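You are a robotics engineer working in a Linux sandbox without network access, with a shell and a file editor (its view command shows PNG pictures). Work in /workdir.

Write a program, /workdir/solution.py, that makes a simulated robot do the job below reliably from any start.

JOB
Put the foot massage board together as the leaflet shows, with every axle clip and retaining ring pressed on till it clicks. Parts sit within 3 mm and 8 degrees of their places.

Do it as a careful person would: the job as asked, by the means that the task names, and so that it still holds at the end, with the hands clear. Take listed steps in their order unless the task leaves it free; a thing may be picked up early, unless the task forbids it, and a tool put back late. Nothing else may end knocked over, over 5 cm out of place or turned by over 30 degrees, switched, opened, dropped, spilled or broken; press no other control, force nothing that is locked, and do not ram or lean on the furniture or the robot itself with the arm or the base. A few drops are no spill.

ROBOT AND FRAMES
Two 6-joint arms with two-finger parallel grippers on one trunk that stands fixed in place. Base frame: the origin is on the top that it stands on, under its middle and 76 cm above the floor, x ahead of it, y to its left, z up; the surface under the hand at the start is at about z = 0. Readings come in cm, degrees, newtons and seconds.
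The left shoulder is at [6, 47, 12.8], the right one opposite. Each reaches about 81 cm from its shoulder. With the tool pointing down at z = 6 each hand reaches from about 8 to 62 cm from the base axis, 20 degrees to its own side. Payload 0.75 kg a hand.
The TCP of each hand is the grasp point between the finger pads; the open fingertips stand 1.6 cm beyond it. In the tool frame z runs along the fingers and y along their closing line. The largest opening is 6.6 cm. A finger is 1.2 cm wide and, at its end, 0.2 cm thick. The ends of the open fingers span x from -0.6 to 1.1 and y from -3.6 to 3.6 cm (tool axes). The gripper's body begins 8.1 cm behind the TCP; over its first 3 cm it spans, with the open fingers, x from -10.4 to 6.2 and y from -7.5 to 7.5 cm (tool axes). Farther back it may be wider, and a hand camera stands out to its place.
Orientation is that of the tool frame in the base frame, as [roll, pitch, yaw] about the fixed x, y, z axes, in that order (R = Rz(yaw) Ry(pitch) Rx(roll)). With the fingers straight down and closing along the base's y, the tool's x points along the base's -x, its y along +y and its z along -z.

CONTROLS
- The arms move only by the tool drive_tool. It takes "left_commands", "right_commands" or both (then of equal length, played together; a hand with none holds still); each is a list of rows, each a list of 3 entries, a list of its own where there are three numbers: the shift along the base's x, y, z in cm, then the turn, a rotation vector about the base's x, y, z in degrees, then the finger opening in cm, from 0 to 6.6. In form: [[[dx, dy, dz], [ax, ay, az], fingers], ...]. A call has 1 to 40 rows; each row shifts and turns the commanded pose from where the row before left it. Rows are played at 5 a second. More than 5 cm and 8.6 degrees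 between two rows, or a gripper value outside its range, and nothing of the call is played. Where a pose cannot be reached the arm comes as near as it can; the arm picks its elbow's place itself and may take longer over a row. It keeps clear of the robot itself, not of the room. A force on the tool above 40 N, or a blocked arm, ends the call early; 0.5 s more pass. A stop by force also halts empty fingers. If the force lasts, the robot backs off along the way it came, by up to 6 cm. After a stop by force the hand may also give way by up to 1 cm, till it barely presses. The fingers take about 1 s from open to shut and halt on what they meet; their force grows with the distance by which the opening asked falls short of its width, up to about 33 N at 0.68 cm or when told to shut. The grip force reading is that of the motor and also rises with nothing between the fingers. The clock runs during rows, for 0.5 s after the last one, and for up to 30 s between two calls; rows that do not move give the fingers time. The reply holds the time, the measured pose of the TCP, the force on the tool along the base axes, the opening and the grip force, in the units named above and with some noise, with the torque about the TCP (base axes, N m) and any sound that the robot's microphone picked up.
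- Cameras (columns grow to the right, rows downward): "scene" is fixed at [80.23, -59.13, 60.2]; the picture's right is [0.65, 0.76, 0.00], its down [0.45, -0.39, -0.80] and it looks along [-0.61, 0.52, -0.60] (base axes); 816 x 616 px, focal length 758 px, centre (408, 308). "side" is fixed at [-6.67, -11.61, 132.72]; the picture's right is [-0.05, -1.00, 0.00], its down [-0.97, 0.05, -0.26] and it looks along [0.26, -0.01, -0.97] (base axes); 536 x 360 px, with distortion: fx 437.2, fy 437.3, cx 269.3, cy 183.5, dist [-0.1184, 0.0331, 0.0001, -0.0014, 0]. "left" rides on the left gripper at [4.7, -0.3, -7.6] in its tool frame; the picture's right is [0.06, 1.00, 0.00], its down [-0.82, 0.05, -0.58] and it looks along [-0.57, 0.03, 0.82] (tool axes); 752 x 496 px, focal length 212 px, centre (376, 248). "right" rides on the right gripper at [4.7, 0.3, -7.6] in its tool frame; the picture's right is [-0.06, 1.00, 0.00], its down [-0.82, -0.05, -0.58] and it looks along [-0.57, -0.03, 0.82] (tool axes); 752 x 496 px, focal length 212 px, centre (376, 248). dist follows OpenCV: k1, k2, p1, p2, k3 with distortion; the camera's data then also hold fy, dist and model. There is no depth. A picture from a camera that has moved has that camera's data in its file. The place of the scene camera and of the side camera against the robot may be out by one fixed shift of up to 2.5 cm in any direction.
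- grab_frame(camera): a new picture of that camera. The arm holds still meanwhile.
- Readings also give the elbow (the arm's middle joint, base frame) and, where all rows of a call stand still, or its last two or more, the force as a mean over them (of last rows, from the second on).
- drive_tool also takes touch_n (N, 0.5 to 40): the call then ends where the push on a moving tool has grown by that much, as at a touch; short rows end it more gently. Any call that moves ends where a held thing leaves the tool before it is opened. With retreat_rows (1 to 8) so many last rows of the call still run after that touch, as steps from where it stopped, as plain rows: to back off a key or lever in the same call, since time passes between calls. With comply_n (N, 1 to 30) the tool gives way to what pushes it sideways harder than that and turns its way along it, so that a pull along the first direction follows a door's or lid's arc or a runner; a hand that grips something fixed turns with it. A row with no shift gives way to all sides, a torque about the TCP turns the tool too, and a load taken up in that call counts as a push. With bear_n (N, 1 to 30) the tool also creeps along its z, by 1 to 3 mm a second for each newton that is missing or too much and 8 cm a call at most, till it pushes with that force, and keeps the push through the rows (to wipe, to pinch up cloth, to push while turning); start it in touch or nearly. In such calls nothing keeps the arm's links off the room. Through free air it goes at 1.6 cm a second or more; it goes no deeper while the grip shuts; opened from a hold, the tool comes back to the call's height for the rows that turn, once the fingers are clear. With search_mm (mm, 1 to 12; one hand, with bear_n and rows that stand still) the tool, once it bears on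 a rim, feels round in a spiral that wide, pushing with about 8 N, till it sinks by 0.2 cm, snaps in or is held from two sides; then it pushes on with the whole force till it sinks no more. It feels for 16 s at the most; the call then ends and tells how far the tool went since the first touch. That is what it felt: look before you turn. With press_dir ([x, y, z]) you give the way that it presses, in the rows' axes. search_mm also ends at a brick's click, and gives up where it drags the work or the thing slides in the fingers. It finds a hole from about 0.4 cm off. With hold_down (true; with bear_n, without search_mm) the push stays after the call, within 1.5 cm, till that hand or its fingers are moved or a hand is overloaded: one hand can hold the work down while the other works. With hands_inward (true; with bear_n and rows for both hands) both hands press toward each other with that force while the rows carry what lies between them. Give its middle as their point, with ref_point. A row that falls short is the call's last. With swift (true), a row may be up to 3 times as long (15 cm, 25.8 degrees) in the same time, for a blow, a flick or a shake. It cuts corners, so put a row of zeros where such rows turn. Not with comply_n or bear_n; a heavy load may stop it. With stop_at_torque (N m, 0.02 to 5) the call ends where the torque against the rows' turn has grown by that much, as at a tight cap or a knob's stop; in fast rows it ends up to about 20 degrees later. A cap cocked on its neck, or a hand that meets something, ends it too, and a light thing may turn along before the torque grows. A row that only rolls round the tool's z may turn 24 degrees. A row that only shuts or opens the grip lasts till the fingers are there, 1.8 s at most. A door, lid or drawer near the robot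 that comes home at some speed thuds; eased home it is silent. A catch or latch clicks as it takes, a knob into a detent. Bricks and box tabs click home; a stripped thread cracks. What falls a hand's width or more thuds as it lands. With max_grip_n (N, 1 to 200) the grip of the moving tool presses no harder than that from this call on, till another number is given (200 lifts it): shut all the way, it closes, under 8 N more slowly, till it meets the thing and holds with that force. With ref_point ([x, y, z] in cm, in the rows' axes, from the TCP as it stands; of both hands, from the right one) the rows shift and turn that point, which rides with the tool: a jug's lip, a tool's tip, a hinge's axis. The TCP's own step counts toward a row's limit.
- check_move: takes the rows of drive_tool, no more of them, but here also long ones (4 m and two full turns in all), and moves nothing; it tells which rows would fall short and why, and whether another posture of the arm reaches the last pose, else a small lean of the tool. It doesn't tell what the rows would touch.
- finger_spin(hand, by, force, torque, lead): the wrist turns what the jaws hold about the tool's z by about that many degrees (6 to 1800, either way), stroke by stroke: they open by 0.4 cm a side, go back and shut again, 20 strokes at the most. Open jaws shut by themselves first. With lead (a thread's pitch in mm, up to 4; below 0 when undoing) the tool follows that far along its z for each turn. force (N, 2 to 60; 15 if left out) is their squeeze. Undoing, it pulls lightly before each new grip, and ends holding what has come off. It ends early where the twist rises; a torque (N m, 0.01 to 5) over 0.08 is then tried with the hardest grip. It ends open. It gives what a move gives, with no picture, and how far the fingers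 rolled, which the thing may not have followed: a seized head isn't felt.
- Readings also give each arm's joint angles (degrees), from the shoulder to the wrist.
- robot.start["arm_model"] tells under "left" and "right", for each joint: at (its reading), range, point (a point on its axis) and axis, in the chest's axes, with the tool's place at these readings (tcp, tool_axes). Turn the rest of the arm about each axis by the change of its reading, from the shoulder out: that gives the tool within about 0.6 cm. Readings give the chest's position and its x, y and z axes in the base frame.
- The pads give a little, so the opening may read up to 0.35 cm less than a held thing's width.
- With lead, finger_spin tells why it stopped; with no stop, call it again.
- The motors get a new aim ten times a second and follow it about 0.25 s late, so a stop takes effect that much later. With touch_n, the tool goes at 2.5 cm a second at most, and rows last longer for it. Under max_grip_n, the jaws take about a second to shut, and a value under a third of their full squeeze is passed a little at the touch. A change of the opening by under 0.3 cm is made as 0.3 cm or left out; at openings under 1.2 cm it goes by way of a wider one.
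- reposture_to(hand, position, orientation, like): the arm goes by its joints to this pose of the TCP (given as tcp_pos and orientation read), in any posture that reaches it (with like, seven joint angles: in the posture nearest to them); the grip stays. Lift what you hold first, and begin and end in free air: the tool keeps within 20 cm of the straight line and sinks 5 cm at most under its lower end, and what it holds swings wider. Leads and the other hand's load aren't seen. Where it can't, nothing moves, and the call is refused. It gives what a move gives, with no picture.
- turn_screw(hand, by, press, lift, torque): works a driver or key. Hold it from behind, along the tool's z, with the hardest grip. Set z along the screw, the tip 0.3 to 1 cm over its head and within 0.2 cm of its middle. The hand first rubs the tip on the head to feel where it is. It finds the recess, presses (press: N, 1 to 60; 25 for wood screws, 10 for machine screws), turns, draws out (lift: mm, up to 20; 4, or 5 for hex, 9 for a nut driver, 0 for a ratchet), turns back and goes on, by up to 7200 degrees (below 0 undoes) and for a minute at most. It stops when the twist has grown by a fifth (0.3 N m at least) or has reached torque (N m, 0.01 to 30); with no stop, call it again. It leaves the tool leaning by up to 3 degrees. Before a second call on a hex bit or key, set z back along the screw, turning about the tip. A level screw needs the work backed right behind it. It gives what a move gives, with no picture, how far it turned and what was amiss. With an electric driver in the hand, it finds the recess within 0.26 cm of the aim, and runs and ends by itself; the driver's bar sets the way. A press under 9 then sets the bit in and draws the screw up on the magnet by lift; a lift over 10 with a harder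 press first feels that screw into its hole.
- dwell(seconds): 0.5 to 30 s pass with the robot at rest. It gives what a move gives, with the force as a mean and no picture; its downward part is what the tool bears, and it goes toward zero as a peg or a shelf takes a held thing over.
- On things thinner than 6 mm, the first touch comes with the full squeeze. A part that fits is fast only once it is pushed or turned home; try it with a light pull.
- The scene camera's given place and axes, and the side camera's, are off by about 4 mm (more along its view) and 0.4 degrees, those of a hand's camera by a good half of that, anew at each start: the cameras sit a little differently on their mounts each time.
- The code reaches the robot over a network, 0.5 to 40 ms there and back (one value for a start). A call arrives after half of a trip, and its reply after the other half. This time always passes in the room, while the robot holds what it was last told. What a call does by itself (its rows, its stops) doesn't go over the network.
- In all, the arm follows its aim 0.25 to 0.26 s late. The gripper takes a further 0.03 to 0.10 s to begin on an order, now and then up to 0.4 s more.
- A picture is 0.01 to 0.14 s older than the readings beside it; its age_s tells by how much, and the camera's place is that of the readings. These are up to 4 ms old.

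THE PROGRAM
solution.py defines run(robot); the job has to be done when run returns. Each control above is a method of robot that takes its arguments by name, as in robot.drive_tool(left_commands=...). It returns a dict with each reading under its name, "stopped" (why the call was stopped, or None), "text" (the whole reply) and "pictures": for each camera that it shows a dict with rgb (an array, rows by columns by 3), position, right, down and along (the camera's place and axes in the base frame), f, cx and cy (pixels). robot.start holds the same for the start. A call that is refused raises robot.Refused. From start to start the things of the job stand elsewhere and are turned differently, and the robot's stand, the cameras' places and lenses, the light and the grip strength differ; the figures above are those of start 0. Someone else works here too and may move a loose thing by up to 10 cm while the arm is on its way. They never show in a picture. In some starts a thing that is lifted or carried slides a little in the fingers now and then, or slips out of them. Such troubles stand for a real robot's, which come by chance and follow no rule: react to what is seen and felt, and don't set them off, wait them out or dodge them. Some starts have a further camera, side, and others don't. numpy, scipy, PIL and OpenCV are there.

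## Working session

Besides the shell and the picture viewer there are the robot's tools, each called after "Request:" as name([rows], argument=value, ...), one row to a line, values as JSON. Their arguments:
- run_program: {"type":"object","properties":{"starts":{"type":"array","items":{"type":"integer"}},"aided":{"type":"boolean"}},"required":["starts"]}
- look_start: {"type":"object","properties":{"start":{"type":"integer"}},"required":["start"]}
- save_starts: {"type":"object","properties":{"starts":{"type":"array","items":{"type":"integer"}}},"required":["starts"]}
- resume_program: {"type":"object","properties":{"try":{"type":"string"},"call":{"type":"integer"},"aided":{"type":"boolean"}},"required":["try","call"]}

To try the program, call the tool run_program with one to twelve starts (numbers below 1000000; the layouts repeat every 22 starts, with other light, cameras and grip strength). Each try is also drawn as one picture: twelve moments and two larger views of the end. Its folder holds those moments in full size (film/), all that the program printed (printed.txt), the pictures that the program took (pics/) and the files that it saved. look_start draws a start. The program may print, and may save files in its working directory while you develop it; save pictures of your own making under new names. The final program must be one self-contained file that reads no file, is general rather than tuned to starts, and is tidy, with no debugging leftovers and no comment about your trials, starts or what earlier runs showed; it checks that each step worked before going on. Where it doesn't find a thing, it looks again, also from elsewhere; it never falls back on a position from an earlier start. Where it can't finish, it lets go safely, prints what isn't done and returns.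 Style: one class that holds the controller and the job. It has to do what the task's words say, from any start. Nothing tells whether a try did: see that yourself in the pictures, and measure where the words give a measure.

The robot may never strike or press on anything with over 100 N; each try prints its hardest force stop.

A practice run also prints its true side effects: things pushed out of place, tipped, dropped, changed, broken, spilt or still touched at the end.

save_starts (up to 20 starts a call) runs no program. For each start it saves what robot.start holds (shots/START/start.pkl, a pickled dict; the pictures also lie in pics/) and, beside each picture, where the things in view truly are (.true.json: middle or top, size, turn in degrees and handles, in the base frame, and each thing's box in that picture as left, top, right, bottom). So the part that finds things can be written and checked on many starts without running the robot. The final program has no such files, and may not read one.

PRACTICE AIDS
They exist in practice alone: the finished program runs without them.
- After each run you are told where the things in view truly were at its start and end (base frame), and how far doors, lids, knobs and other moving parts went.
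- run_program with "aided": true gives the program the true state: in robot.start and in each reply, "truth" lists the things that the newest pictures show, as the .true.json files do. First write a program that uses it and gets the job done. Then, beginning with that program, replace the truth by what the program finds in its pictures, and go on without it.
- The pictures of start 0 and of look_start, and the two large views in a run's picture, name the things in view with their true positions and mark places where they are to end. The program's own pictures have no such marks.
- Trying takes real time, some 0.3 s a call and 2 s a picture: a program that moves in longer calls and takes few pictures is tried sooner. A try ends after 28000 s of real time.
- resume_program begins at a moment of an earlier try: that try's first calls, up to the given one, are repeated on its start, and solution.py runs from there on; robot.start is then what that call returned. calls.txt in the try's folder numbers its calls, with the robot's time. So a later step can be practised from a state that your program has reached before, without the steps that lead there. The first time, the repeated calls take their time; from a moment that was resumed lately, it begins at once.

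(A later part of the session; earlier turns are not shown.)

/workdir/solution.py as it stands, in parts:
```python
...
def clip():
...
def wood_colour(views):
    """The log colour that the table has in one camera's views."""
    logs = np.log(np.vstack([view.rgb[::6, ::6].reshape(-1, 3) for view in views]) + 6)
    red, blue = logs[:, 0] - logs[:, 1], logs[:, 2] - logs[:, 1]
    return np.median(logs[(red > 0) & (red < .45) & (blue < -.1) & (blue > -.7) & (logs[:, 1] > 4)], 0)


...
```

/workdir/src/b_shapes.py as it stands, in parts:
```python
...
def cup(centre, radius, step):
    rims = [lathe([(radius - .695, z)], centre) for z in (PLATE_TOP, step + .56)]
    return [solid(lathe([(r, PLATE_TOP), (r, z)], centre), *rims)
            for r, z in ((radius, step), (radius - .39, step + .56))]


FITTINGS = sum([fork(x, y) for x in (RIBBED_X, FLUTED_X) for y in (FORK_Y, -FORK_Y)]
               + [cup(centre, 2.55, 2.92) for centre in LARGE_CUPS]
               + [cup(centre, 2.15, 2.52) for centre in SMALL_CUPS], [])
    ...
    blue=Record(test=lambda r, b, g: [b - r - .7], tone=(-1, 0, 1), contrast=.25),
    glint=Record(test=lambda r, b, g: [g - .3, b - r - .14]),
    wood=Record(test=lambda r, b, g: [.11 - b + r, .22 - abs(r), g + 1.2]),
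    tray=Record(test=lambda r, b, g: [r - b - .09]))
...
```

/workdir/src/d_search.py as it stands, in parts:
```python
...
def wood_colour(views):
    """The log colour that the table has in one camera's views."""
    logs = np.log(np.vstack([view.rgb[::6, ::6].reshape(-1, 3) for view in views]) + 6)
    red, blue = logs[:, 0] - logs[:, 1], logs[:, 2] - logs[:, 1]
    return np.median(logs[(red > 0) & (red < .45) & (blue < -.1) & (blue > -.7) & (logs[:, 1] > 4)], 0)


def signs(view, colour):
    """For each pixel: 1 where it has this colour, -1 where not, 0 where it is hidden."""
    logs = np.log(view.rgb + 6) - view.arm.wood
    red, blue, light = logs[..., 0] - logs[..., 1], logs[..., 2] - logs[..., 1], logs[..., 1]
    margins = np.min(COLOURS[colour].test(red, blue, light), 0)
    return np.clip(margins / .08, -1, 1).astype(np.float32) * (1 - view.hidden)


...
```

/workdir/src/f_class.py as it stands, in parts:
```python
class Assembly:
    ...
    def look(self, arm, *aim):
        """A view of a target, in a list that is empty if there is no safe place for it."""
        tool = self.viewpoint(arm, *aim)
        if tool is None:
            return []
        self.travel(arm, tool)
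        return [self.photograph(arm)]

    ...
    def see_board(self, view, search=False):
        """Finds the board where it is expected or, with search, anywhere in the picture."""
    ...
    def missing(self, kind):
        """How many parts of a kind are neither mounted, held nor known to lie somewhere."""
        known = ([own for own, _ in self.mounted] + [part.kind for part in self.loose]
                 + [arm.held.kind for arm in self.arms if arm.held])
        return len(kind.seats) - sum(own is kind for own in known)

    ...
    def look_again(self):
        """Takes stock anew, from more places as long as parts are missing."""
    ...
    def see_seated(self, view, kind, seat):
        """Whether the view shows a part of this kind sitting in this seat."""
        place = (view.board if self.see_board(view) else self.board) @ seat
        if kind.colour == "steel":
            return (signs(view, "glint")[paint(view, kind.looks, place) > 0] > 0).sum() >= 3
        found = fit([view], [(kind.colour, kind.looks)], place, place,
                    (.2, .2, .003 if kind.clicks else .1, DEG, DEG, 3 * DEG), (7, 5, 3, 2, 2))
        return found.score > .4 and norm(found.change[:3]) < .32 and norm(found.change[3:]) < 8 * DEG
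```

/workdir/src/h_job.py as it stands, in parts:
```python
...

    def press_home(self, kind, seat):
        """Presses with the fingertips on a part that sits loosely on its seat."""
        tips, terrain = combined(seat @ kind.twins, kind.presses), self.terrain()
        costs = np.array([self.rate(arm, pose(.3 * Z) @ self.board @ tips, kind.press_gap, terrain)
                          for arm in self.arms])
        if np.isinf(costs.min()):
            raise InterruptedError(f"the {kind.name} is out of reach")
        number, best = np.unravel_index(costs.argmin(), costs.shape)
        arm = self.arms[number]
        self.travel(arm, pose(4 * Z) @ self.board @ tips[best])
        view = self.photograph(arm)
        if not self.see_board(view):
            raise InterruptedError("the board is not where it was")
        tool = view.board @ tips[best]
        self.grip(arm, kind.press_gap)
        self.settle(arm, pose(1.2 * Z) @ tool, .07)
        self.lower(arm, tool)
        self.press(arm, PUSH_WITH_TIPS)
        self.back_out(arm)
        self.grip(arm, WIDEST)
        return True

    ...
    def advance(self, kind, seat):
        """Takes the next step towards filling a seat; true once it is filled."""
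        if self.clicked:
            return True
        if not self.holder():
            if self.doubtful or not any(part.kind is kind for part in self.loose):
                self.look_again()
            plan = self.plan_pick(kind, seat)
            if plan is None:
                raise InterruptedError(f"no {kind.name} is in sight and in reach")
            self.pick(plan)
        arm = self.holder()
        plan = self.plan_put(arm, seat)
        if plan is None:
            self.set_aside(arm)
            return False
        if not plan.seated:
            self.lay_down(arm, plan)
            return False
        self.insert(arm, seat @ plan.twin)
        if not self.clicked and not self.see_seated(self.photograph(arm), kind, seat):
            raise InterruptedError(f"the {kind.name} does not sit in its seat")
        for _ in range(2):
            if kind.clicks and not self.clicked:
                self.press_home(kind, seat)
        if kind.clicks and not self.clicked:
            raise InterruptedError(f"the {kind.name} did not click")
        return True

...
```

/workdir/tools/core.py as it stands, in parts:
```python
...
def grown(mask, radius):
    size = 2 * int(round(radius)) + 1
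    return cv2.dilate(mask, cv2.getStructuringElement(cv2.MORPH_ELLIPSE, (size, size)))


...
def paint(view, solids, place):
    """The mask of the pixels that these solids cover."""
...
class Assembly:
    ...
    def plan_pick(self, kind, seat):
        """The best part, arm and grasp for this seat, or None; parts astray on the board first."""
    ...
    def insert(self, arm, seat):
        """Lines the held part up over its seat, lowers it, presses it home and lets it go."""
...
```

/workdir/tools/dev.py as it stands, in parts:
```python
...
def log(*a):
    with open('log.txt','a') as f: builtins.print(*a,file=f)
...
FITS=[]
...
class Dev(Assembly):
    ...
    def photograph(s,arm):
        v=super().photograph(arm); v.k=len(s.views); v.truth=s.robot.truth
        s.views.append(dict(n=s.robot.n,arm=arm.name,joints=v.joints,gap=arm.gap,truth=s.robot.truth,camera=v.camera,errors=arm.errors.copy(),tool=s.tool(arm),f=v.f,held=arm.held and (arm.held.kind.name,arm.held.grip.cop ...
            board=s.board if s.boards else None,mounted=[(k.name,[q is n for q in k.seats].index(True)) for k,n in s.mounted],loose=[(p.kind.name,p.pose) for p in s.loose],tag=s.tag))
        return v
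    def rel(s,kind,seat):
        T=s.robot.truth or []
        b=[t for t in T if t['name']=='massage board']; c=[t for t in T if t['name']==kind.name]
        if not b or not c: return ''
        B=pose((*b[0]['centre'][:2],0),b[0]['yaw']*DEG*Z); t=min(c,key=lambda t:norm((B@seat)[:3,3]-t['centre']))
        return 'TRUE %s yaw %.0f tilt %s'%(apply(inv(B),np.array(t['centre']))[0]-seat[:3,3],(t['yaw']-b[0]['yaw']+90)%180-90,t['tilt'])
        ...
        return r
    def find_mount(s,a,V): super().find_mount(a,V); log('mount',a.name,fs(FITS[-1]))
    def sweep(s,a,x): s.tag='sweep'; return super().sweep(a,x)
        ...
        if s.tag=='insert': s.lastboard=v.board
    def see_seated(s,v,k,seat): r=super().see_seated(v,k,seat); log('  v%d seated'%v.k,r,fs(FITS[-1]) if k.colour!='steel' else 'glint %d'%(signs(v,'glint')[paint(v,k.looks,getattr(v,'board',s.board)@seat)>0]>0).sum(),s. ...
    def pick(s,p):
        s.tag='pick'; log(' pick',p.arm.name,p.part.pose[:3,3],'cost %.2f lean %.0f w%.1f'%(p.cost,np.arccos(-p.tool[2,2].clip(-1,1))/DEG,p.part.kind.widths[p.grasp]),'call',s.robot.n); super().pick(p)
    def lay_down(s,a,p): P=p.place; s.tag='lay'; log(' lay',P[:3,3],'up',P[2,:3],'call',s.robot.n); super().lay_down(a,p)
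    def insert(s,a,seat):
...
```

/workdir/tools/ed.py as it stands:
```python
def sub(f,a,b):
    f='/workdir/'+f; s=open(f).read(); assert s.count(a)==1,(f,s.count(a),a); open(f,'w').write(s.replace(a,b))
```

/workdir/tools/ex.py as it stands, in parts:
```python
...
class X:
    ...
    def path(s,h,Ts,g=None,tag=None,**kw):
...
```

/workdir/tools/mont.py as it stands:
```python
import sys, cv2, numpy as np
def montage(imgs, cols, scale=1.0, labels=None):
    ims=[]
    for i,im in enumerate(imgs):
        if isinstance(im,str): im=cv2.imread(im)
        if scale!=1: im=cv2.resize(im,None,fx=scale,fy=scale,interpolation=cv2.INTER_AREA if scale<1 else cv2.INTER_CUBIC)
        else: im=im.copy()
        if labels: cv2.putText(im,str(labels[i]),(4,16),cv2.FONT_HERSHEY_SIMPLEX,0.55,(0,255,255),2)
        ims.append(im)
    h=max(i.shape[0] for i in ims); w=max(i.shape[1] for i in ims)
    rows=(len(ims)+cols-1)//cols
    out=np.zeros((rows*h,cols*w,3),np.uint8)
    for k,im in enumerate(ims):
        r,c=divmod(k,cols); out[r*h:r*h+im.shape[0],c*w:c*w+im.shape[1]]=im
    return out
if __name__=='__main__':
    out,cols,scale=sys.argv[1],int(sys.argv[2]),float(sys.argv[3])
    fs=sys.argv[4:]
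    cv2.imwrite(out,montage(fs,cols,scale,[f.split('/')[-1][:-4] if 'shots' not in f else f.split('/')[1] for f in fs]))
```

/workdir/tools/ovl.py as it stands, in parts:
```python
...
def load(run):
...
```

View /workdir/view/a.png

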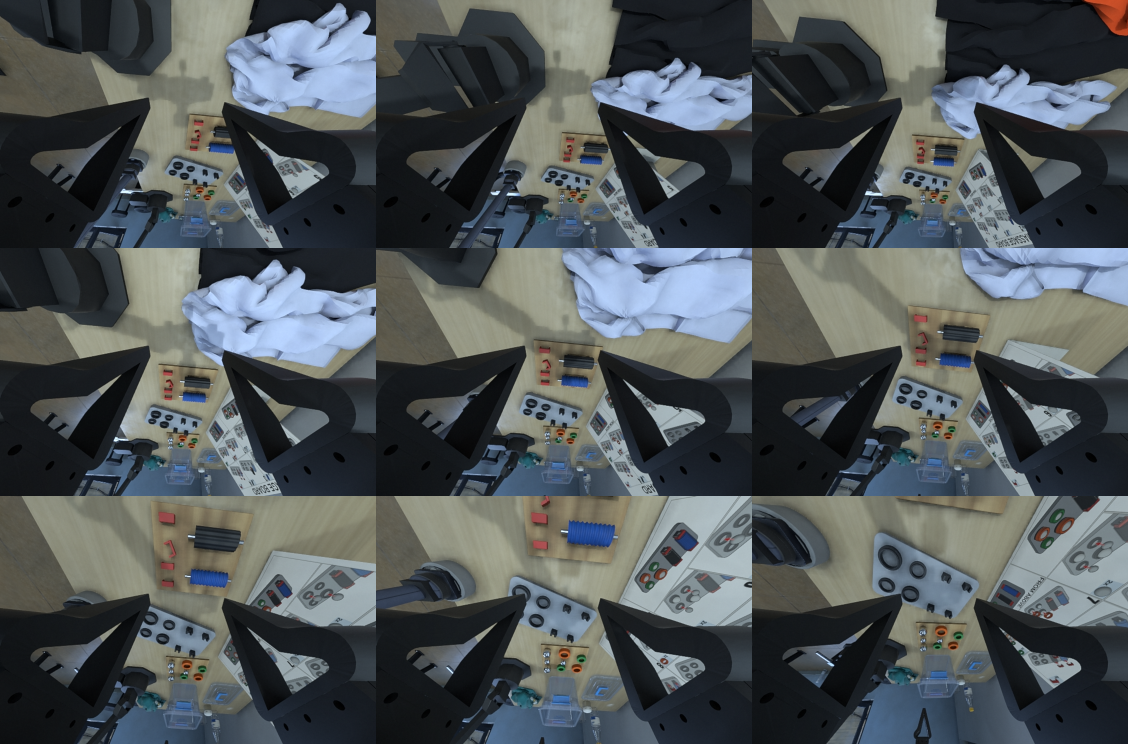

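```bash
cd /workdir && cat > /tmp/g4.py <<'E'
import sys; sys.path.insert(0,'/workdir/tools')
from ovl import *
import glob
def wc(logs,r0,r1,b0,b1,g):
    red, blue = logs[:, 0] - logs[:, 1], logs[:, 2] - logs[:, 1]
    s=(red > r0) & (red < r1) & (blue < b1) & (blue > b0) & (logs[:, 1] > g)
    return np.median(logs[s], 0), s.mean()
A=[];seen=set()
for run in sorted(glob.glob('runs/0[1-3]?_*'))[::-1]:
    st=run.split('_')[1]
    if st in seen: continue
    for a in ('left','right'):
        fs=sorted([f for f in glob.glob(run+'/pics/*_%s.png'%a) if '/000_' not in f],key=lambda f:int(f.split('/')[-1].split('_')[0]))[:9]
        if len(fs)<9 or not os.path.exists(run+'/pics/000_scene.png'): continue
        seen.add(st)
        logs=np.log(np.vstack([cv2.imread(f)[::6,::6,::-1].reshape(-1,3).astype(np.float32) for f in fs])+6)
        w,s0=wc(logs,0,.45,-.7,-.1,4); n,s=wc(logs,-.15,.45,-.7,-.1,4)
        A.append([n[0]-n[1],n[2]-n[1],np.exp(n[1])-6,s0,s])
        if abs(w-n).max()>.02: print(run,a,np.round(np.exp(w)-6),np.round(np.exp(n)-6),'%.2f %.2f'%(s0,s))
A=np.array(A); print(len(A)); print(np.percentile(A,[0,1,5,50,95,99,100],axis=0)); print(A.std(0))
E
python3 /tmp/g4.py
```

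```text
runs/028_start1007 left [99. 95. 81.] [133. 133. 114.] 0.09 0.25
158
[[  0.    -0.3  113.     0.09   0.24]
 [  0.06  -0.29 116.14   0.24   0.24]
 [  0.08  -0.28 122.     0.25   0.26]
 [  0.13  -0.24 144.5    0.31   0.31]
 [  0.18  -0.18 172.3    0.44   0.44]
 [  0.19  -0.16 187.3    0.48   0.48]
 [  0.19  -0.15 195.     0.52   0.52]]
[ 0.03  0.03 16.27  0.06  0.05]
```

```bash
cd /workdir && python3 - <<'E'
import pickle,numpy as np
R=pickle.load(open('/tmp/g2.pkl','rb'))
A=np.array([r[7][6] for r in R if not r[4] and r[5]=='study' and r[6]]); print(len(A),np.isnan(A).sum(),np.nanpercentile(A,[50,95,99,99.9,100]))
print([ (r[0],r[1],r[2],r[3],np.round(r[7],2)) for r in R if not r[4] and r[7][6]>.15])
print('board not fitted in done views',sum(not r[6] for r in R if r[5]=='done'))
E
grep -h -B1 " seated" runs/02[3-8]_*/log.txt runs/033_*/log.txt | grep -c "board False"; grep -h " seated" runs/02[3-8]_*/log.txt runs/033_*/log.txt | awk '{print $3}' | sort | uniq -c; cat tools/ed.py; cat build.sh; cat br.sh
```

```text
1511 43 [0.         0.03434561 0.07960038 0.13121061 0.14828897]
[('026_start232', 21, 'large steel ball', 0, array([112.  ,   0.  ,   0.  ,   0.  , 184.  , 158.  ,   1.  ,  20.56])), ('026_start232', 21, 'small steel ball', 0, array([ 85.  ,   0.  ,   0.  ,   0.  , 182.  , 158.  ,   0.86,  19.51])), ('026_start232', 21, 'small steel ball', 1, array([ 45. ,   0. ,   0. ,   0. , 183. , 158. ,   1. ,  25.7]))]
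board not fitted in done views 0
1
      2 False
    331 True
def sub(f,a,b):
    f='/workdir/'+f; s=open(f).read(); assert s.count(a)==1,(f,s.count(a),a); open(f,'w').write(s.replace(a,b))
#!/bin/sh
cd /workdir && cat src/*.py > tools/core.py && python -c "import sys; sys.path.insert(0,'tools'); import core"
#!/bin/sh
# troubles only
for r in "$@"; do d=$(ls -d /workdir/runs/$r* | tail -1); echo "=== $d"; grep "!!\|END\|^stock\|out of reach\|stopped\|lay \|press_home\|Error\|dev limit\|seated False\|thud\|pop" $d/log.txt | cut -c1-150 | head -${N:-25}; done
```

```bash
cd /workdir && python3 - <<'E'
import sys; sys.path.insert(0,'tools')
from ed import sub
sub('src/f_class.py','''        """Whether the view shows a part of this kind sitting in this seat."""
        place = (view.board if self.see_board(view) else self.board) @ seat
        if kind.colour == "steel":
            return (signs(view, "glint")[paint(view, kind.looks, place) > 0] > 0).sum() >= 3
''','''        """Whether the view shows a part of this kind sitting in this seat.

        A ball has no colour of its own: it is known by hiding the dark wall of its cup.
        """
        if not self.see_board(view):
            return False
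        place = view.board @ seat
        if kind.colour == "steel":
            wall = paint(view, FITTINGS, view.board) & paint(view, kind.solids, place)
            wall = signs(view, "dark")[grown(1 - wall, 1) == 0]
            return (wall < 0).sum() > max(.25 * wall.size, 20)
''')
sub('src/b_shapes.py','''    glint=Record(test=lambda r, b, g: [g - .3, b - r - .14]),
''','')
sub('src/d_search.py','''    logs = np.log(np.vstack([view.rgb[::6, ::6].reshape(-1, 3) for view in views]) + 6)
    red, blue = logs[:, 0] - logs[:, 1], logs[:, 2] - logs[:, 1]
    return np.median(logs[(red > 0) & (red < .45) & (blue < -.1) & (blue > -.7) & (logs[:, 1] > 4)], 0)
''','''    logs = np.log(np.vstack([view.rgb[view.hidden == 0][::30] for view in views]) + 6)
    red, blue = logs[:, 0] - logs[:, 1], logs[:, 2] - logs[:, 1]
    return np.median(logs[(abs(red - .15) < .3) & (abs(blue + .39) < .31) & (logs[:, 1] > 4)], 0)
''')
sub('src/h_job.py','''    def press_home(self, kind, seat):
''','''    def find_in_seat(self, kind, seat):
        """Whether a part that needs no pressing and lies nowhere else is in this seat already."""
        return not kind.clicks and self.missing(kind) > 0 and any(
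            self.see_seated(view, kind, seat) for arm in self.arms
            for view in self.look(arm, (self.board @ seat)[:3, 3], 16))

    def press_home(self, kind, seat):
''')
sub('src/h_job.py','''                self.look_again()
            plan = self.plan_pick(kind, seat)
''','''                self.look_again()
                if self.find_in_seat(kind, seat):
                    return True
            plan = self.plan_pick(kind, seat)
''')
sub('tools/dev.py',"""fs(FITS[-1]) if k.colour!='steel' else 'glint %d'%(signs(v,'glint')[paint(v,k.looks,getattr(v,'board',s.board)@seat)>0]>0).sum(),s.rel(k,seat)); return r""",
"""fs(FITS[-1]) if k.colour!='steel' else 'wall %.2f'%(signs(v,'dark')[grown(1-(paint(v,FITTINGS,getattr(v,'board',s.board))&paint(v,k.solids,getattr(v,'board',s.board)@seat)),1)==0]<0).mean(),s.rel(k,seat)); return r
    def find_in_seat(s,k,seat): s.tag='inseat'; r=super().find_in_seat(k,seat); log(' !! find_in_seat',r); return r""")
E
./build.sh && cat devsol.py && grep -n "wood_colour" tools/*.py | cut -c1-120; cat src/e_terrain.py
```

```text
import sys; sys.path.insert(0,'/workdir/tools')
from dev import run
tools/core.py:486:def wood_colour(views):
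tools/core.py:1044:                arm.wood = wood_colour(own)
tools/ovl.py:10:    D['wood']={n:D['arms'][n]['wood'] if D['arms'][n].get('wood') is not None else wood_colour([Record(r
# ---------------------------------------------------------------- the table as a height map

CELL = .2
MAP_POINTS = grid(CELL)
MAP_SIZE = MAP_POINTS.shape[:2]


def cells(points):
    """Row and column of the map for points in the base frame."""
    index = ((points[..., :2] - MAP_CORNER) / CELL).astype(int)
    return np.clip(index[..., 0], 0, MAP_SIZE[0] - 1), np.clip(index[..., 1], 0, MAP_SIZE[1] - 1)


def raise_map(heights, solids, place):
    """Raises the map to the upper surface of these solids."""
    for corners, *_ in placed(solids, place):
        (top, left), (bottom, right) = cells(corners.min(0)), cells(corners.max(0))
        window = np.s_[top:bottom + 1, left:right + 1]
        faces = np.unique(ConvexHull(corners).equations.round(5) + 1e-6 * np.r_[Z, 0], axis=0)
        levels = -(MAP_POINTS[window] @ faces[:, :3].T + faces[:, 3]) / faces[:, 2]
        upper, lower = levels[..., faces[:, 2] > 0].min(-1), levels[..., faces[:, 2] < 0].max(-1)
        heights[window] = np.maximum(heights[window], np.where(upper > lower, upper, 0))


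def map_ground(views, known):
    """The heights of trays and clutter; known lists the (solids, pose) that are neither."""
    clear, trays = [], []
    for view in views:
        masked, wood = covered(view, known, 4).hidden, signs(view, "wood") > 0
        free = np.uint8((cv2.blur(np.float32(wood), (3, 3)) > .5) | (masked > view.hidden))
        clear.append(np.float32(cv2.erode(free, np.ones((3, 3)))))
        trays.append(signs(view, "tray") * (wood & (masked == 0)))

    def filled(height):
        points = grid(.8, height)
        return sum(look_up(view, image, points) * (nearness(view, points) > .004)
                   for view, image in zip(views, clear)) < .9

    # At the sides, all that no view sees through and that has support counts as solid. Clutter
    # ahead of the work cannot be seen from behind; it is taken to lean back as the leaflet does.
    foot, x = filled(.5), grid(.8)[..., 0]
    layer, hull = foot & (x > ROBOT_FRONT) & (x < WORK_FRONT), 0.
    for height in np.arange(1, CLUTTER_TOP + 1):
        layer = filled(height) & (cv2.dilate(np.uint8(layer), None, iterations=2) > 0)
        hull = np.where(layer, height + .5, hull)
    ahead = cv2.morphologyEx(np.uint8(foot & (x > WORK_FRONT)), cv2.MORPH_OPEN, np.ones((7, 7)))
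    slope = np.cumsum(np.maximum.accumulate(ahead), 0) * .8 * np.tan(LEAFLET_SLOPE)
    tray = (TRAY_TOP - .1) * (mosaic(views, trays, grid(.4, TRAY_TOP), 2) > 0)
    return np.max([cv2.resize(np.float32(part), MAP_SIZE[::-1], interpolation=cv2.INTER_NEAREST)
                   for part in (hull, np.minimum(slope, 30), tray)], 0)


def headroom(points, heights):
    """How far the lowest of each set of points is above the map."""
    return (points[..., 2] - heights[cells(points)]).min(-1)


def way_out(tool):
    """The direction, as near to straight up as can be, in which open jaws leave a part."""
    way = Z - tool[2, 1] * tool[:3, 1]
    return way / norm(way)


def corners_of(kind):
    return np.vstack([body[0] for body in kind.solids])
```

```bash
cd /workdir && python3 - <<'E'
import sys; sys.path.insert(0,'tools')
from ed import sub
sub('tools/dev.py','DROPS=0\n','DROPS=0\nEXPOSE=True\nFAKE_NO=True\n')
sub('tools/dev.py',"""        v=super().photograph(arm); v.k""","""        v=super().photograph(arm)
        if EXPOSE:
            if not hasattr(s,'gains'): s.gains={}
            if arm.name not in s.gains:
                st=int(os.getcwd().split('start')[-1]); T=np.array([(250,208,155),(96,97,84),(200,203,175),(118,92,64)])[(st+(arm.name=='left')*(st//4%2))%4]
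                s.gains[arm.name]=T/(np.exp(wood_colour([v]))-6); log(' !! exposure',arm.name,T,s.gains[arm.name])
            v.rgb=np.clip(np.round(v.rgb*s.gains[arm.name]),0,255).astype(np.float32)
        v.k""")
sub('tools/dev.py',"""    def see_seated(s,v,k,seat): r=super().see_seated(v,k,seat); log(""","""    def see_seated(s,v,k,seat):
        r=super().see_seated(v,k,seat)
        if FAKE_NO and k.colour=='steel' and not hasattr(s,'faked') and len(s.mounted)==6+int(os.getcwd().split('start')[-1])%4: s.faked=True; r=False; log(' !! FAKE NO')
        log(""")
sub('tools/dev.py',"""    def find_mount(s,a,V): super().find_mount(a,V); log('mount',a.name,fs(FITS[-1]))""","""    def find_mount(s,a,V): super().find_mount(a,V); log('mount',a.name,fs(FITS[-1]),' !! wood',np.exp(a.wood)-6)""")
E
cp devsol.py solution.py; python3 -c "import sys; sys.path.insert(0,'tools'); import dev"
```

```text
(no output)
```

Request:
run_program(starts=[1039,300,301,302,303,304,305,306], aided=true)

```text
start 1039: the program ran to its end; ended at 1895 s after 1153 calls; force stops 0; side effects: none; picture: runs/035_start1039/film.png
truly, at the start (base frame, cm): massage board middle [33.5, -18.8, 2.4], turned -92.0 degrees; ribbed roller middle [36.2, 3.8, 2.8], turned -84.0 degrees; fluted roller middle [35.4, 11.7, 2.8], turned -84.0 degrees; large steel ball middle [26.0, -37.8, 2.7], turned -90.0 degrees; large steel ball middle [26.0, -50.2, 2.7], turned -90.0 degrees; small steel ball middle [24.4, -45.4, 2.3], turned -106.0 degrees; small steel ball middle [33.5, -44.0, 2.3], turned -90.0 degrees; axle clip middle [24.7, 13.2, 1.8], turned 6.0 degrees; axle clip middle [23.6, 9.8, 1.6], turned -178.0 degrees; axle clip middle [25.6, 4.4, 1.8], turned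 6.0 degrees; axle clip middle [26.0, 0.1, 1.8], turned 6.0 degrees; large retaining ring middle [33.5, -38.4, 1.8], turned -90.0 degrees; large retaining ring middle [41.6, -47.2, 1.8], turned 132.0 degrees; small retaining ring middle [40.9, -37.7, 1.7], turned 165.0 degrees; small retaining ring middle [32.7, -50.0, 1.7], turned -90.0 degrees; table box left latch middle [33.7, -57.7, 11.9], turned to 148.0 degrees (shut 0.0, open 150.0)
truly, at the end (base frame, cm): massage board middle [33.5, -18.8, 2.4], turned -92.0 degrees; ribbed roller middle [33.9, -8.8, 4.1], turned -92.0 degrees; fluted roller middle [33.6, -15.3, 4.1], turned 88.0 degrees; large steel ball middle [37.1, -22.5, 3.8], turned -77.0 degrees; large steel ball middle [29.5, -28.9, 3.8], turned -138.0 degrees; small steel ball middle [29.6, -22.2, 3.4], turned -64.0 degrees; small steel ball middle [36.9, -29.0, 3.4], turned -77.0 degrees; axle clip middle [39.0, -15.5, 4.4], turned 89.0 degrees; axle clip middle [28.2, -15.1, 4.4], turned -91.0 degrees; axle clip middle [28.5, -8.6, 4.4], turned -92.0 degrees; axle clip middle [39.3, -9.0, 4.4], turned 88.0 degrees; large retaining ring middle [37.1, -22.5, 3.9], turned -96.0 degrees; large retaining ring middle [29.5, -28.8, 3.9], turned -138.0 degrees; small retaining ring middle [29.7, -22.2, 3.5], turned -151.0 degrees; small retaining ring middle [36.9, -29.1, 3.5], turned -79.0 degrees; table box left latch middle [33.7, -57.7, 11.9], turned to 148.0 degrees (shut 0.0, open 150.0)
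truly, parts that move: table box left latch turns from 0 (shut) to 150 (open) degrees: 148 at the start, 148 to 148 on the way, 148 at the end

start 300: the program ran to its end; ended at 1058 s after 681 calls; force stops 1, the hardest at 40 N; side effects: none; picture: runs/035_start300/film.png
truly, at the start (base frame, cm): massage board middle [30.3, -9.8, 2.4], turned 179.0 degrees; ribbed roller middle [37.1, 14.4, 2.8], turned -88.0 degrees; fluted roller middle [36.8, 22.4, 2.8], turned -88.0 degrees; large steel ball middle [26.0, -27.8, 2.7], turned -90.0 degrees; large steel ball middle [26.0, -40.2, 2.7], turned -90.0 degrees; small steel ball middle [26.0, -34.0, 2.3], turned -90.0 degrees; small steel ball middle [33.5, -34.0, 2.3], turned -90.0 degrees; axle clip middle [26.2, 24.5, 1.8], turned 2.0 degrees; axle clip middle [26.4, 20.1, 1.8], turned 2.0 degrees; axle clip middle [26.6, 15.7, 1.8], turned 2.0 degrees; axle clip middle [26.7, 11.3, 1.8], turned 2.0 degrees; large retaining ring middle [33.5, -28.4, 1.8], turned -90.0 degrees; large retaining ring middle [44.5, -41.4, 1.5], turned 38.0 degrees; small retaining ring middle [42.5, -27.6, 1.7], turned -125.0 degrees; small retaining ring middle [32.7, -40.0, 1.7], turned -90.0 degrees; tee shirt middle [53.6, 41.0, 2.2], its own corners (two of the hem, then the upper outer ends) [[79.1, 29.6, 0.3], [79.0, 45.9, 0.9], [44.6, 50.5, 3.5], [43.5, 30.3, 4.6]], the middle of its top edge [31.5, 41.4, 0.8], 34% lying open
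truly, at the end (base frame, cm): massage board middle [30.3, -9.7, 2.4], turned 180.0 degrees; ribbed roller middle [40.3, -9.7, 4.1], turned 180.0 degrees; fluted roller middle [33.7, -9.7, 4.1], turned 180.0 degrees; large steel ball middle [26.7, -13.3, 3.8], turned -75.0 degrees; large steel ball middle [20.0, -6.0, 3.8], turned -89.0 degrees; small steel ball middle [26.7, -6.0, 3.4], turned -60.0 degrees; small steel ball middle [20.0, -13.3, 3.4], turned -46.0 degrees; axle clip middle [33.7, -15.1, 4.4], turned 0.0 degrees; axle clip middle [33.8, -4.3, 4.4], turned 0.0 degrees; axle clip middle [40.3, -4.3, 4.4], turned 0.0 degrees; axle clip middle [40.2, -15.1, 4.4], turned 0.0 degrees; large retaining ring middle [26.6, -13.4, 3.9], turned -65.0 degrees; large retaining ring middle [20.1, -6.0, 3.9], turned 54.0 degrees; small retaining ring middle [26.7, -6.0, 3.5], turned -76.0 degrees; small retaining ring middle [20.0, -13.4, 3.5], turned -72.0 degrees; table box left latch middle [33.7, -47.7, 11.9], turned to 148.0 degrees (shut 0.0, open 150.0)
truly, parts that move: table box left latch turns from 0 (shut) to 150 (open) degrees: 148 at the start, 148 to 148 on the way, 148 at the end

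start 301: the program ran to its end; ended at 1010 s after 665 calls; force stops 0; side effects: none; picture: runs/035_start301/film.png
truly, at the start (base frame, cm): massage board middle [31.6, -12.0, 2.4], turned -90.0 degrees; ribbed roller middle [37.0, 9.1, 2.8], turned -90.0 degrees; fluted roller middle [37.0, 17.1, 2.8], turned -90.0 degrees; large steel ball middle [25.2, -33.4, 2.7], turned -89.0 degrees; large steel ball middle [25.4, -45.8, 2.7], turned -89.0 degrees; small steel ball middle [25.3, -39.6, 2.3], turned -89.0 degrees; small steel ball middle [32.8, -39.5, 2.3], turned -89.0 degrees; axle clip middle [24.1, 19.4, 1.6], turned 80.0 degrees; axle clip middle [26.5, 15.2, 1.8], turned 0.0 degrees; axle clip middle [26.5, 10.8, 1.8], turned 0.0 degrees; axle clip middle [26.5, 6.4, 1.8], turned 0.0 degrees; large retaining ring middle [32.7, -33.9, 1.8], turned -89.0 degrees; large retaining ring middle [39.9, -45.0, 1.8], turned -89.0 degrees; small retaining ring middle [40.1, -31.9, 1.7], turned 179.0 degrees; small retaining ring middle [32.1, -45.5, 1.7], turned -89.0 degrees; table box left latch middle [33.7, -52.7, 11.9], turned to 148.0 degrees (shut 0.0, open 150.0)
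truly, at the end (base frame, cm): massage board middle [31.5, -12.0, 2.4], turned -89.0 degrees; ribbed roller middle [31.3, -2.0, 4.1], turned -89.0 degrees; fluted roller middle [31.4, -8.5, 4.1], turned 91.0 degrees; large steel ball middle [35.2, -15.6, 3.8], turned -72.0 degrees; large steel ball middle [28.0, -22.2, 3.8], turned -44.0 degrees; small steel ball middle [27.8, -15.6, 3.4], turned -54.0 degrees; small steel ball middle [35.3, -22.1, 3.4], turned -58.0 degrees; axle clip middle [26.1, -8.6, 4.4], turned 90.0 degrees; axle clip middle [36.8, -1.9, 4.4], turned -89.0 degrees; axle clip middle [26.0, -2.1, 4.4], turned 90.0 degrees; axle clip middle [36.9, -8.4, 4.4], turned 91.0 degrees; large retaining ring middle [35.2, -15.6, 3.9], turned -59.0 degrees; large retaining ring middle [27.9, -22.3, 3.9], turned -93.0 degrees; small retaining ring middle [27.9, -15.7, 3.5], turned -166.0 degrees; small retaining ring middle [35.3, -22.2, 3.5], turned 17.0 degrees; table box left latch middle [33.7, -52.7, 11.9], turned to 148.0 degrees (shut 0.0, open 150.0)
truly, parts that move: table box left latch turns from 0 (shut) to 150 (open) degrees: 148 at the start, 148 to 148 on the way, 148 at the end

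start 302: the program ran to its end; ended at 1046 s after 675 calls; force stops 0; side effects: none; picture: runs/035_start302/film.png
truly, at the start (base frame, cm): massage board middle [29.9, -5.7, 2.4], turned -4.0 degrees; ribbed roller middle [36.7, 20.2, 2.8], turned -80.0 degrees; fluted roller middle [35.3, 28.1, 2.8], turned -80.0 degrees; large steel ball middle [25.5, -22.8, 2.7], turned -90.0 degrees; large steel ball middle [25.6, -35.2, 2.7], turned -90.0 degrees; small steel ball middle [25.5, -29.0, 2.3], turned -90.0 degrees; small steel ball middle [33.0, -29.0, 2.3], turned -90.0 degrees; axle clip middle [24.5, 28.6, 1.8], turned 10.0 degrees; axle clip middle [24.5, 25.0, 1.6], turned -85.0 degrees; axle clip middle [26.1, 20.0, 1.8], turned 10.0 degrees; axle clip middle [26.9, 15.7, 1.8], turned 10.0 degrees; large retaining ring middle [33.0, -23.4, 1.8], turned -90.0 degrees; large retaining ring middle [40.0, -34.5, 1.8], turned -90.0 degrees; small retaining ring middle [42.5, -26.8, 1.7], turned -148.0 degrees; small retaining ring middle [32.3, -35.0, 1.7], turned -90.0 degrees; table box left latch middle [33.7, -42.7, 11.9], turned to 148.0 degrees (shut 0.0, open 150.0)
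truly, at the end (base frame, cm): massage board middle [29.8, -5.8, 2.4], turned -4.0 degrees; ribbed roller middle [19.9, -5.0, 4.1], turned 176.0 degrees; fluted roller middle [26.4, -5.4, 4.1], turned 176.0 degrees; large steel ball middle [33.7, -2.3, 3.8], turned -95.0 degrees; large steel ball middle [39.7, -10.2, 3.8], turned -124.0 degrees; small steel ball middle [33.1, -9.7, 3.4], turned -81.0 degrees; small steel ball middle [40.3, -2.8, 3.4], turned -125.0 degrees; axle clip middle [20.3, 0.4, 4.4], turned -4.0 degrees; axle clip middle [26.0, -10.9, 4.4], turned -4.0 degrees; axle clip middle [19.5, -10.4, 4.4], turned 176.0 degrees; axle clip middle [26.7, -0.1, 4.4], turned -4.0 degrees; large retaining ring middle [39.7, -10.2, 3.9], turned -42.0 degrees; large retaining ring middle [33.7, -2.3, 3.9], turned -33.0 degrees; small retaining ring middle [33.2, -9.7, 3.5], turned -123.0 degrees; small retaining ring middle [40.3, -2.8, 3.5], turned 57.0 degrees; table box left latch middle [33.7, -42.7, 11.9], turned to 148.0 degrees (shut 0.0, open 150.0)
truly, parts that move: table box left latch turns from 0 (shut) to 150 (open) degrees: 148 at the start, 148 to 148 on the way, 148 at the end

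start 303: the program ran to its end; ended at 1052 s after 681 calls; force stops 0; side effects: none; picture: runs/035_start303/film.png
truly, at the start (base frame, cm): massage board middle [27.5, -9.0, 2.4], turned 159.0 degrees; ribbed roller middle [35.9, 12.6, 2.8], turned -91.0 degrees; fluted roller middle [36.0, 20.6, 2.8], turned -91.0 degrees; large steel ball middle [26.0, -27.8, 2.7], turned -90.0 degrees; large steel ball middle [26.0, -40.2, 2.7], turned -90.0 degrees; small steel ball middle [26.0, -34.0, 2.3], turned -90.0 degrees; small steel ball middle [33.5, -34.0, 2.3], turned -90.0 degrees; axle clip middle [25.5, 23.2, 1.8], turned -1.0 degrees; axle clip middle [26.0, 18.0, 1.6], turned 115.0 degrees; axle clip middle [25.4, 14.4, 1.8], turned -1.0 degrees; axle clip middle [25.3, 10.0, 1.8], turned -1.0 degrees; large retaining ring middle [33.5, -28.4, 1.8], turned -90.0 degrees; large retaining ring middle [40.5, -39.6, 1.8], turned -90.0 degrees; small retaining ring middle [41.5, -31.5, 1.7], turned 51.0 degrees; small retaining ring middle [32.7, -40.0, 1.7], turned -90.0 degrees; table box left latch middle [33.7, -47.7, 11.9], turned to 148.0 degrees (shut 0.0, open 150.0)
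truly, at the end (base frame, cm): massage board middle [27.5, -9.0, 2.4], turned 159.0 degrees; ribbed roller middle [36.9, -12.4, 4.1], turned 159.0 degrees; fluted roller middle [30.7, -10.2, 4.1], turned 159.0 degrees; large steel ball middle [22.7, -11.2, 3.8], turned -80.0 degrees; large steel ball middle [19.3, -2.0, 3.8], turned -96.0 degrees; small steel ball middle [25.4, -4.3, 3.4], turned -65.0 degrees; small steel ball middle [16.6, -8.9, 3.4], turned -50.0 degrees; axle clip middle [28.8, -15.3, 4.4], turned -20.0 degrees; axle clip middle [32.6, -5.2, 4.4], turned -19.0 degrees; axle clip middle [38.7, -7.5, 4.4], turned -20.0 degrees; axle clip middle [34.9, -17.6, 4.4], turned -21.0 degrees; large retaining ring middle [22.8, -11.2, 3.9], turned -61.0 degrees; large retaining ring middle [19.2, -1.9, 3.9], turned -47.0 degrees; small retaining ring middle [25.4, -4.3, 3.5], turned 82.0 degrees; small retaining ring middle [16.6, -8.9, 3.5], turned -109.0 degrees; table box left latch middle [33.7, -47.7, 11.9], turned to 148.0 degrees (shut 0.0, open 150.0)
truly, parts that move: table box left latch turns from 0 (shut) to 150 (open) degrees: 148 at the start, 148 to 148 on the way, 148 at the end

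start 304: the program ran to its end; ended at 1106 s after 691 calls; force stops 0; side effects: none; picture: runs/035_start304/film.png
truly, at the start (base frame, cm): massage board middle [22.2, -10.2, 2.4], turned -174.0 degrees; ribbed roller middle [31.3, 10.3, 2.8], turned -86.0 degrees; fluted roller middle [30.7, 18.3, 2.8], turned -86.0 degrees; large steel ball middle [21.0, -32.8, 2.7], turned -90.0 degrees; large steel ball middle [21.0, -45.2, 2.7], turned -90.0 degrees; small steel ball middle [21.0, -39.0, 2.3], turned -90.0 degrees; small steel ball middle [28.5, -39.0, 2.3], turned -90.0 degrees; axle clip middle [19.2, 19.1, 1.6], turned -33.0 degrees; axle clip middle [20.4, 15.6, 1.8], turned 4.0 degrees; axle clip middle [20.7, 11.2, 1.8], turned 4.0 degrees; axle clip middle [21.0, 6.8, 1.8], turned 4.0 degrees; large retaining ring middle [28.5, -33.4, 1.8], turned -90.0 degrees; large retaining ring middle [35.5, -44.6, 1.8], turned -90.0 degrees; small retaining ring middle [35.9, -35.0, 1.7], turned -90.0 degrees; small retaining ring middle [27.7, -45.0, 1.7], turned -90.0 degrees; table box left latch middle [28.7, -52.7, 11.9], turned to 148.0 degrees (shut 0.0, open 150.0)
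truly, at the end (base frame, cm): massage board middle [22.2, -10.3, 2.4], turned -174.0 degrees; ribbed roller middle [32.1, -9.0, 4.1], turned 6.0 degrees; fluted roller middle [25.7, -9.8, 4.1], turned -174.0 degrees; large steel ball middle [19.0, -14.4, 3.8], turned -68.0 degrees; large steel ball middle [11.7, -7.7, 3.8], turned -150.0 degrees; small steel ball middle [12.5, -15.0, 3.4], turned -23.0 degrees; small steel ball middle [18.2, -7.0, 3.4], turned -54.0 degrees; axle clip middle [25.1, -4.5, 4.4], turned 6.0 degrees; axle clip middle [26.2, -15.2, 4.4], turned 7.0 degrees; axle clip middle [31.5, -3.8, 4.4], turned 6.0 degrees; axle clip middle [32.7, -14.5, 4.4], turned 6.0 degrees; large retaining ring middle [19.0, -14.3, 3.9], turned -55.0 degrees; large retaining ring middle [11.6, -7.7, 3.9], turned -174.0 degrees; small retaining ring middle [18.2, -7.0, 3.5], turned -41.0 degrees; small retaining ring middle [12.4, -15.1, 3.5], turned -76.0 degrees; table box left latch middle [28.7, -52.7, 11.9], turned to 148.0 degrees (shut 0.0, open 150.0)
truly, parts that move: table box left latch turns from 0 (shut) to 150 (open) degrees: 148 at the start, 148 to 148 on the way, 148 at the end

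start 305: the program ran to its end; ended at 1134 s after 730 calls; force stops 1, the hardest at 40 N; side effects: none; picture: runs/035_start305/film.png
truly, at the start (base frame, cm): massage board middle [27.1, -11.9, 2.4], turned -179.0 degrees; ribbed roller middle [37.0, 9.1, 2.8], turned -90.0 degrees; fluted roller middle [37.0, 17.1, 2.8], turned -90.0 degrees; large steel ball middle [26.0, -32.8, 2.7], turned -90.0 degrees; large steel ball middle [26.0, -45.2, 2.7], turned -90.0 degrees; small steel ball middle [26.0, -39.0, 2.3], turned -90.0 degrees; small steel ball middle [33.5, -39.0, 2.3], turned -90.0 degrees; axle clip middle [26.5, 19.6, 1.8], turned 0.0 degrees; axle clip middle [26.5, 15.2, 1.8], turned 0.0 degrees; axle clip middle [24.0, 9.2, 1.6], turned -99.0 degrees; axle clip middle [28.0, 5.5, 1.6], turned 125.0 degrees; large retaining ring middle [33.5, -33.4, 1.8], turned -90.0 degrees; large retaining ring middle [45.0, -42.2, 1.6], turned 31.0 degrees; small retaining ring middle [41.1, -29.5, 1.6], turned -53.0 degrees; small retaining ring middle [32.7, -45.0, 1.7], turned -90.0 degrees; table box left latch middle [33.7, -52.7, 11.9], turned to 148.0 degrees (shut 0.0, open 150.0)
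truly, at the end (base frame, cm): massage board middle [27.1, -11.9, 2.4], turned -180.0 degrees; ribbed roller middle [37.1, -11.8, 4.1], turned -180.0 degrees; fluted roller middle [30.6, -12.0, 4.1], turned -180.0 degrees; large steel ball middle [23.5, -15.7, 3.8], turned -60.0 degrees; large steel ball middle [16.8, -8.3, 3.8], turned -58.0 degrees; small steel ball middle [23.5, -8.3, 3.4], turned -45.0 degrees; small steel ball middle [16.9, -15.8, 3.4], turned -30.0 degrees; axle clip middle [37.0, -6.5, 4.4], turned 0.0 degrees; axle clip middle [37.1, -17.3, 4.4], turned 0.0 degrees; axle clip middle [30.6, -17.3, 4.4], turned -180.0 degrees; axle clip middle [30.5, -6.5, 4.4], turned 0.0 degrees; large retaining ring middle [23.5, -15.7, 3.9], turned -12.0 degrees; large retaining ring middle [16.9, -8.3, 3.9], turned 97.0 degrees; small retaining ring middle [16.9, -15.7, 3.5], turned -143.0 degrees; small retaining ring middle [23.5, -8.3, 3.5], turned -68.0 degrees; table box left latch middle [33.7, -52.7, 11.9], turned to 148.0 degrees (shut 0.0, open 150.0)
truly, parts that move: table box left latch turns from 0 (shut) to 150 (open) degrees: 148 at the start, 148 to 148 on the way, 148 at the end

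start 306: the program ran to its end; ended at 934 s after 611 calls; force stops 0; side effects: none; picture: runs/035_start306/film.png
truly, at the start (base frame, cm): massage board middle [21.5, -19.5, 2.4], turned 16.0 degrees; ribbed roller middle [32.9, 4.1, 2.8], turned -87.0 degrees; fluted roller middle [32.5, 12.1, 2.8], turned -87.0 degrees; large steel ball middle [21.0, -37.8, 2.7], turned -90.0 degrees; large steel ball middle [21.0, -50.2, 2.7], turned -90.0 degrees; small steel ball middle [21.0, -44.0, 2.3], turned -90.0 degrees; small steel ball middle [25.6, -44.0, 2.3], turned -180.0 degrees; axle clip middle [21.9, 14.1, 1.8], turned 3.0 degrees; axle clip middle [20.0, 8.3, 1.6], turned 4.0 degrees; axle clip middle [22.3, 5.3, 1.8], turned 3.0 degrees; axle clip middle [22.5, 0.9, 1.8], turned 3.0 degrees; large retaining ring middle [28.5, -38.4, 1.8], turned -90.0 degrees; large retaining ring middle [37.1, -50.2, 1.8], turned -176.0 degrees; small retaining ring middle [38.3, -41.1, 1.7], turned -163.0 degrees; small retaining ring middle [27.7, -50.0, 1.7], turned -90.0 degrees; table box left latch middle [28.7, -57.7, 11.9], turned to 148.0 degrees (shut 0.0, open 150.0)
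truly, at the end (base frame, cm): massage board middle [21.5, -19.5, 2.4], turned 16.0 degrees; ribbed roller middle [11.9, -22.2, 4.1], turned 16.0 degrees; fluted roller middle [18.1, -20.5, 4.1], turned -164.0 degrees; large steel ball middle [23.9, -15.0, 3.8], turned -30.0 degrees; large steel ball middle [32.3, -20.3, 3.8], turned -72.0 degrees; small steel ball middle [16.7, -6.7, 1.4], turned 161.0 degrees; small steel ball middle [26.0, -22.2, 3.4], turned -134.0 degrees; axle clip middle [16.7, -15.3, 4.4], turned 15.0 degrees; axle clip middle [19.7, -25.7, 4.4], turned -163.0 degrees; axle clip middle [13.4, -27.5, 4.4], turned 16.0 degrees; axle clip middle [10.4, -17.1, 4.4], turned 16.0 degrees; large retaining ring middle [28.5, -38.4, 1.8], turned -90.0 degrees; large retaining ring middle [37.1, -50.2, 1.8], turned -176.0 degrees; small retaining ring middle [38.3, -41.1, 1.7], turned -163.0 degrees; small retaining ring middle [27.7, -50.0, 1.7], turned -90.0 degrees; table box left latch middle [28.7, -57.7, 11.9], turned to 148.0 degrees (shut 0.0, open 150.0)
truly, parts that move: table box left latch turns from 0 (shut) to 150 (open) degrees: 148 at the start, 148 to 148 on the way, 148 at the end
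Not done (the hand met something on its way down): small steel ball, small steel ball, large retaining ring, large retaining ring, small retaining ring, small retaining ring
```

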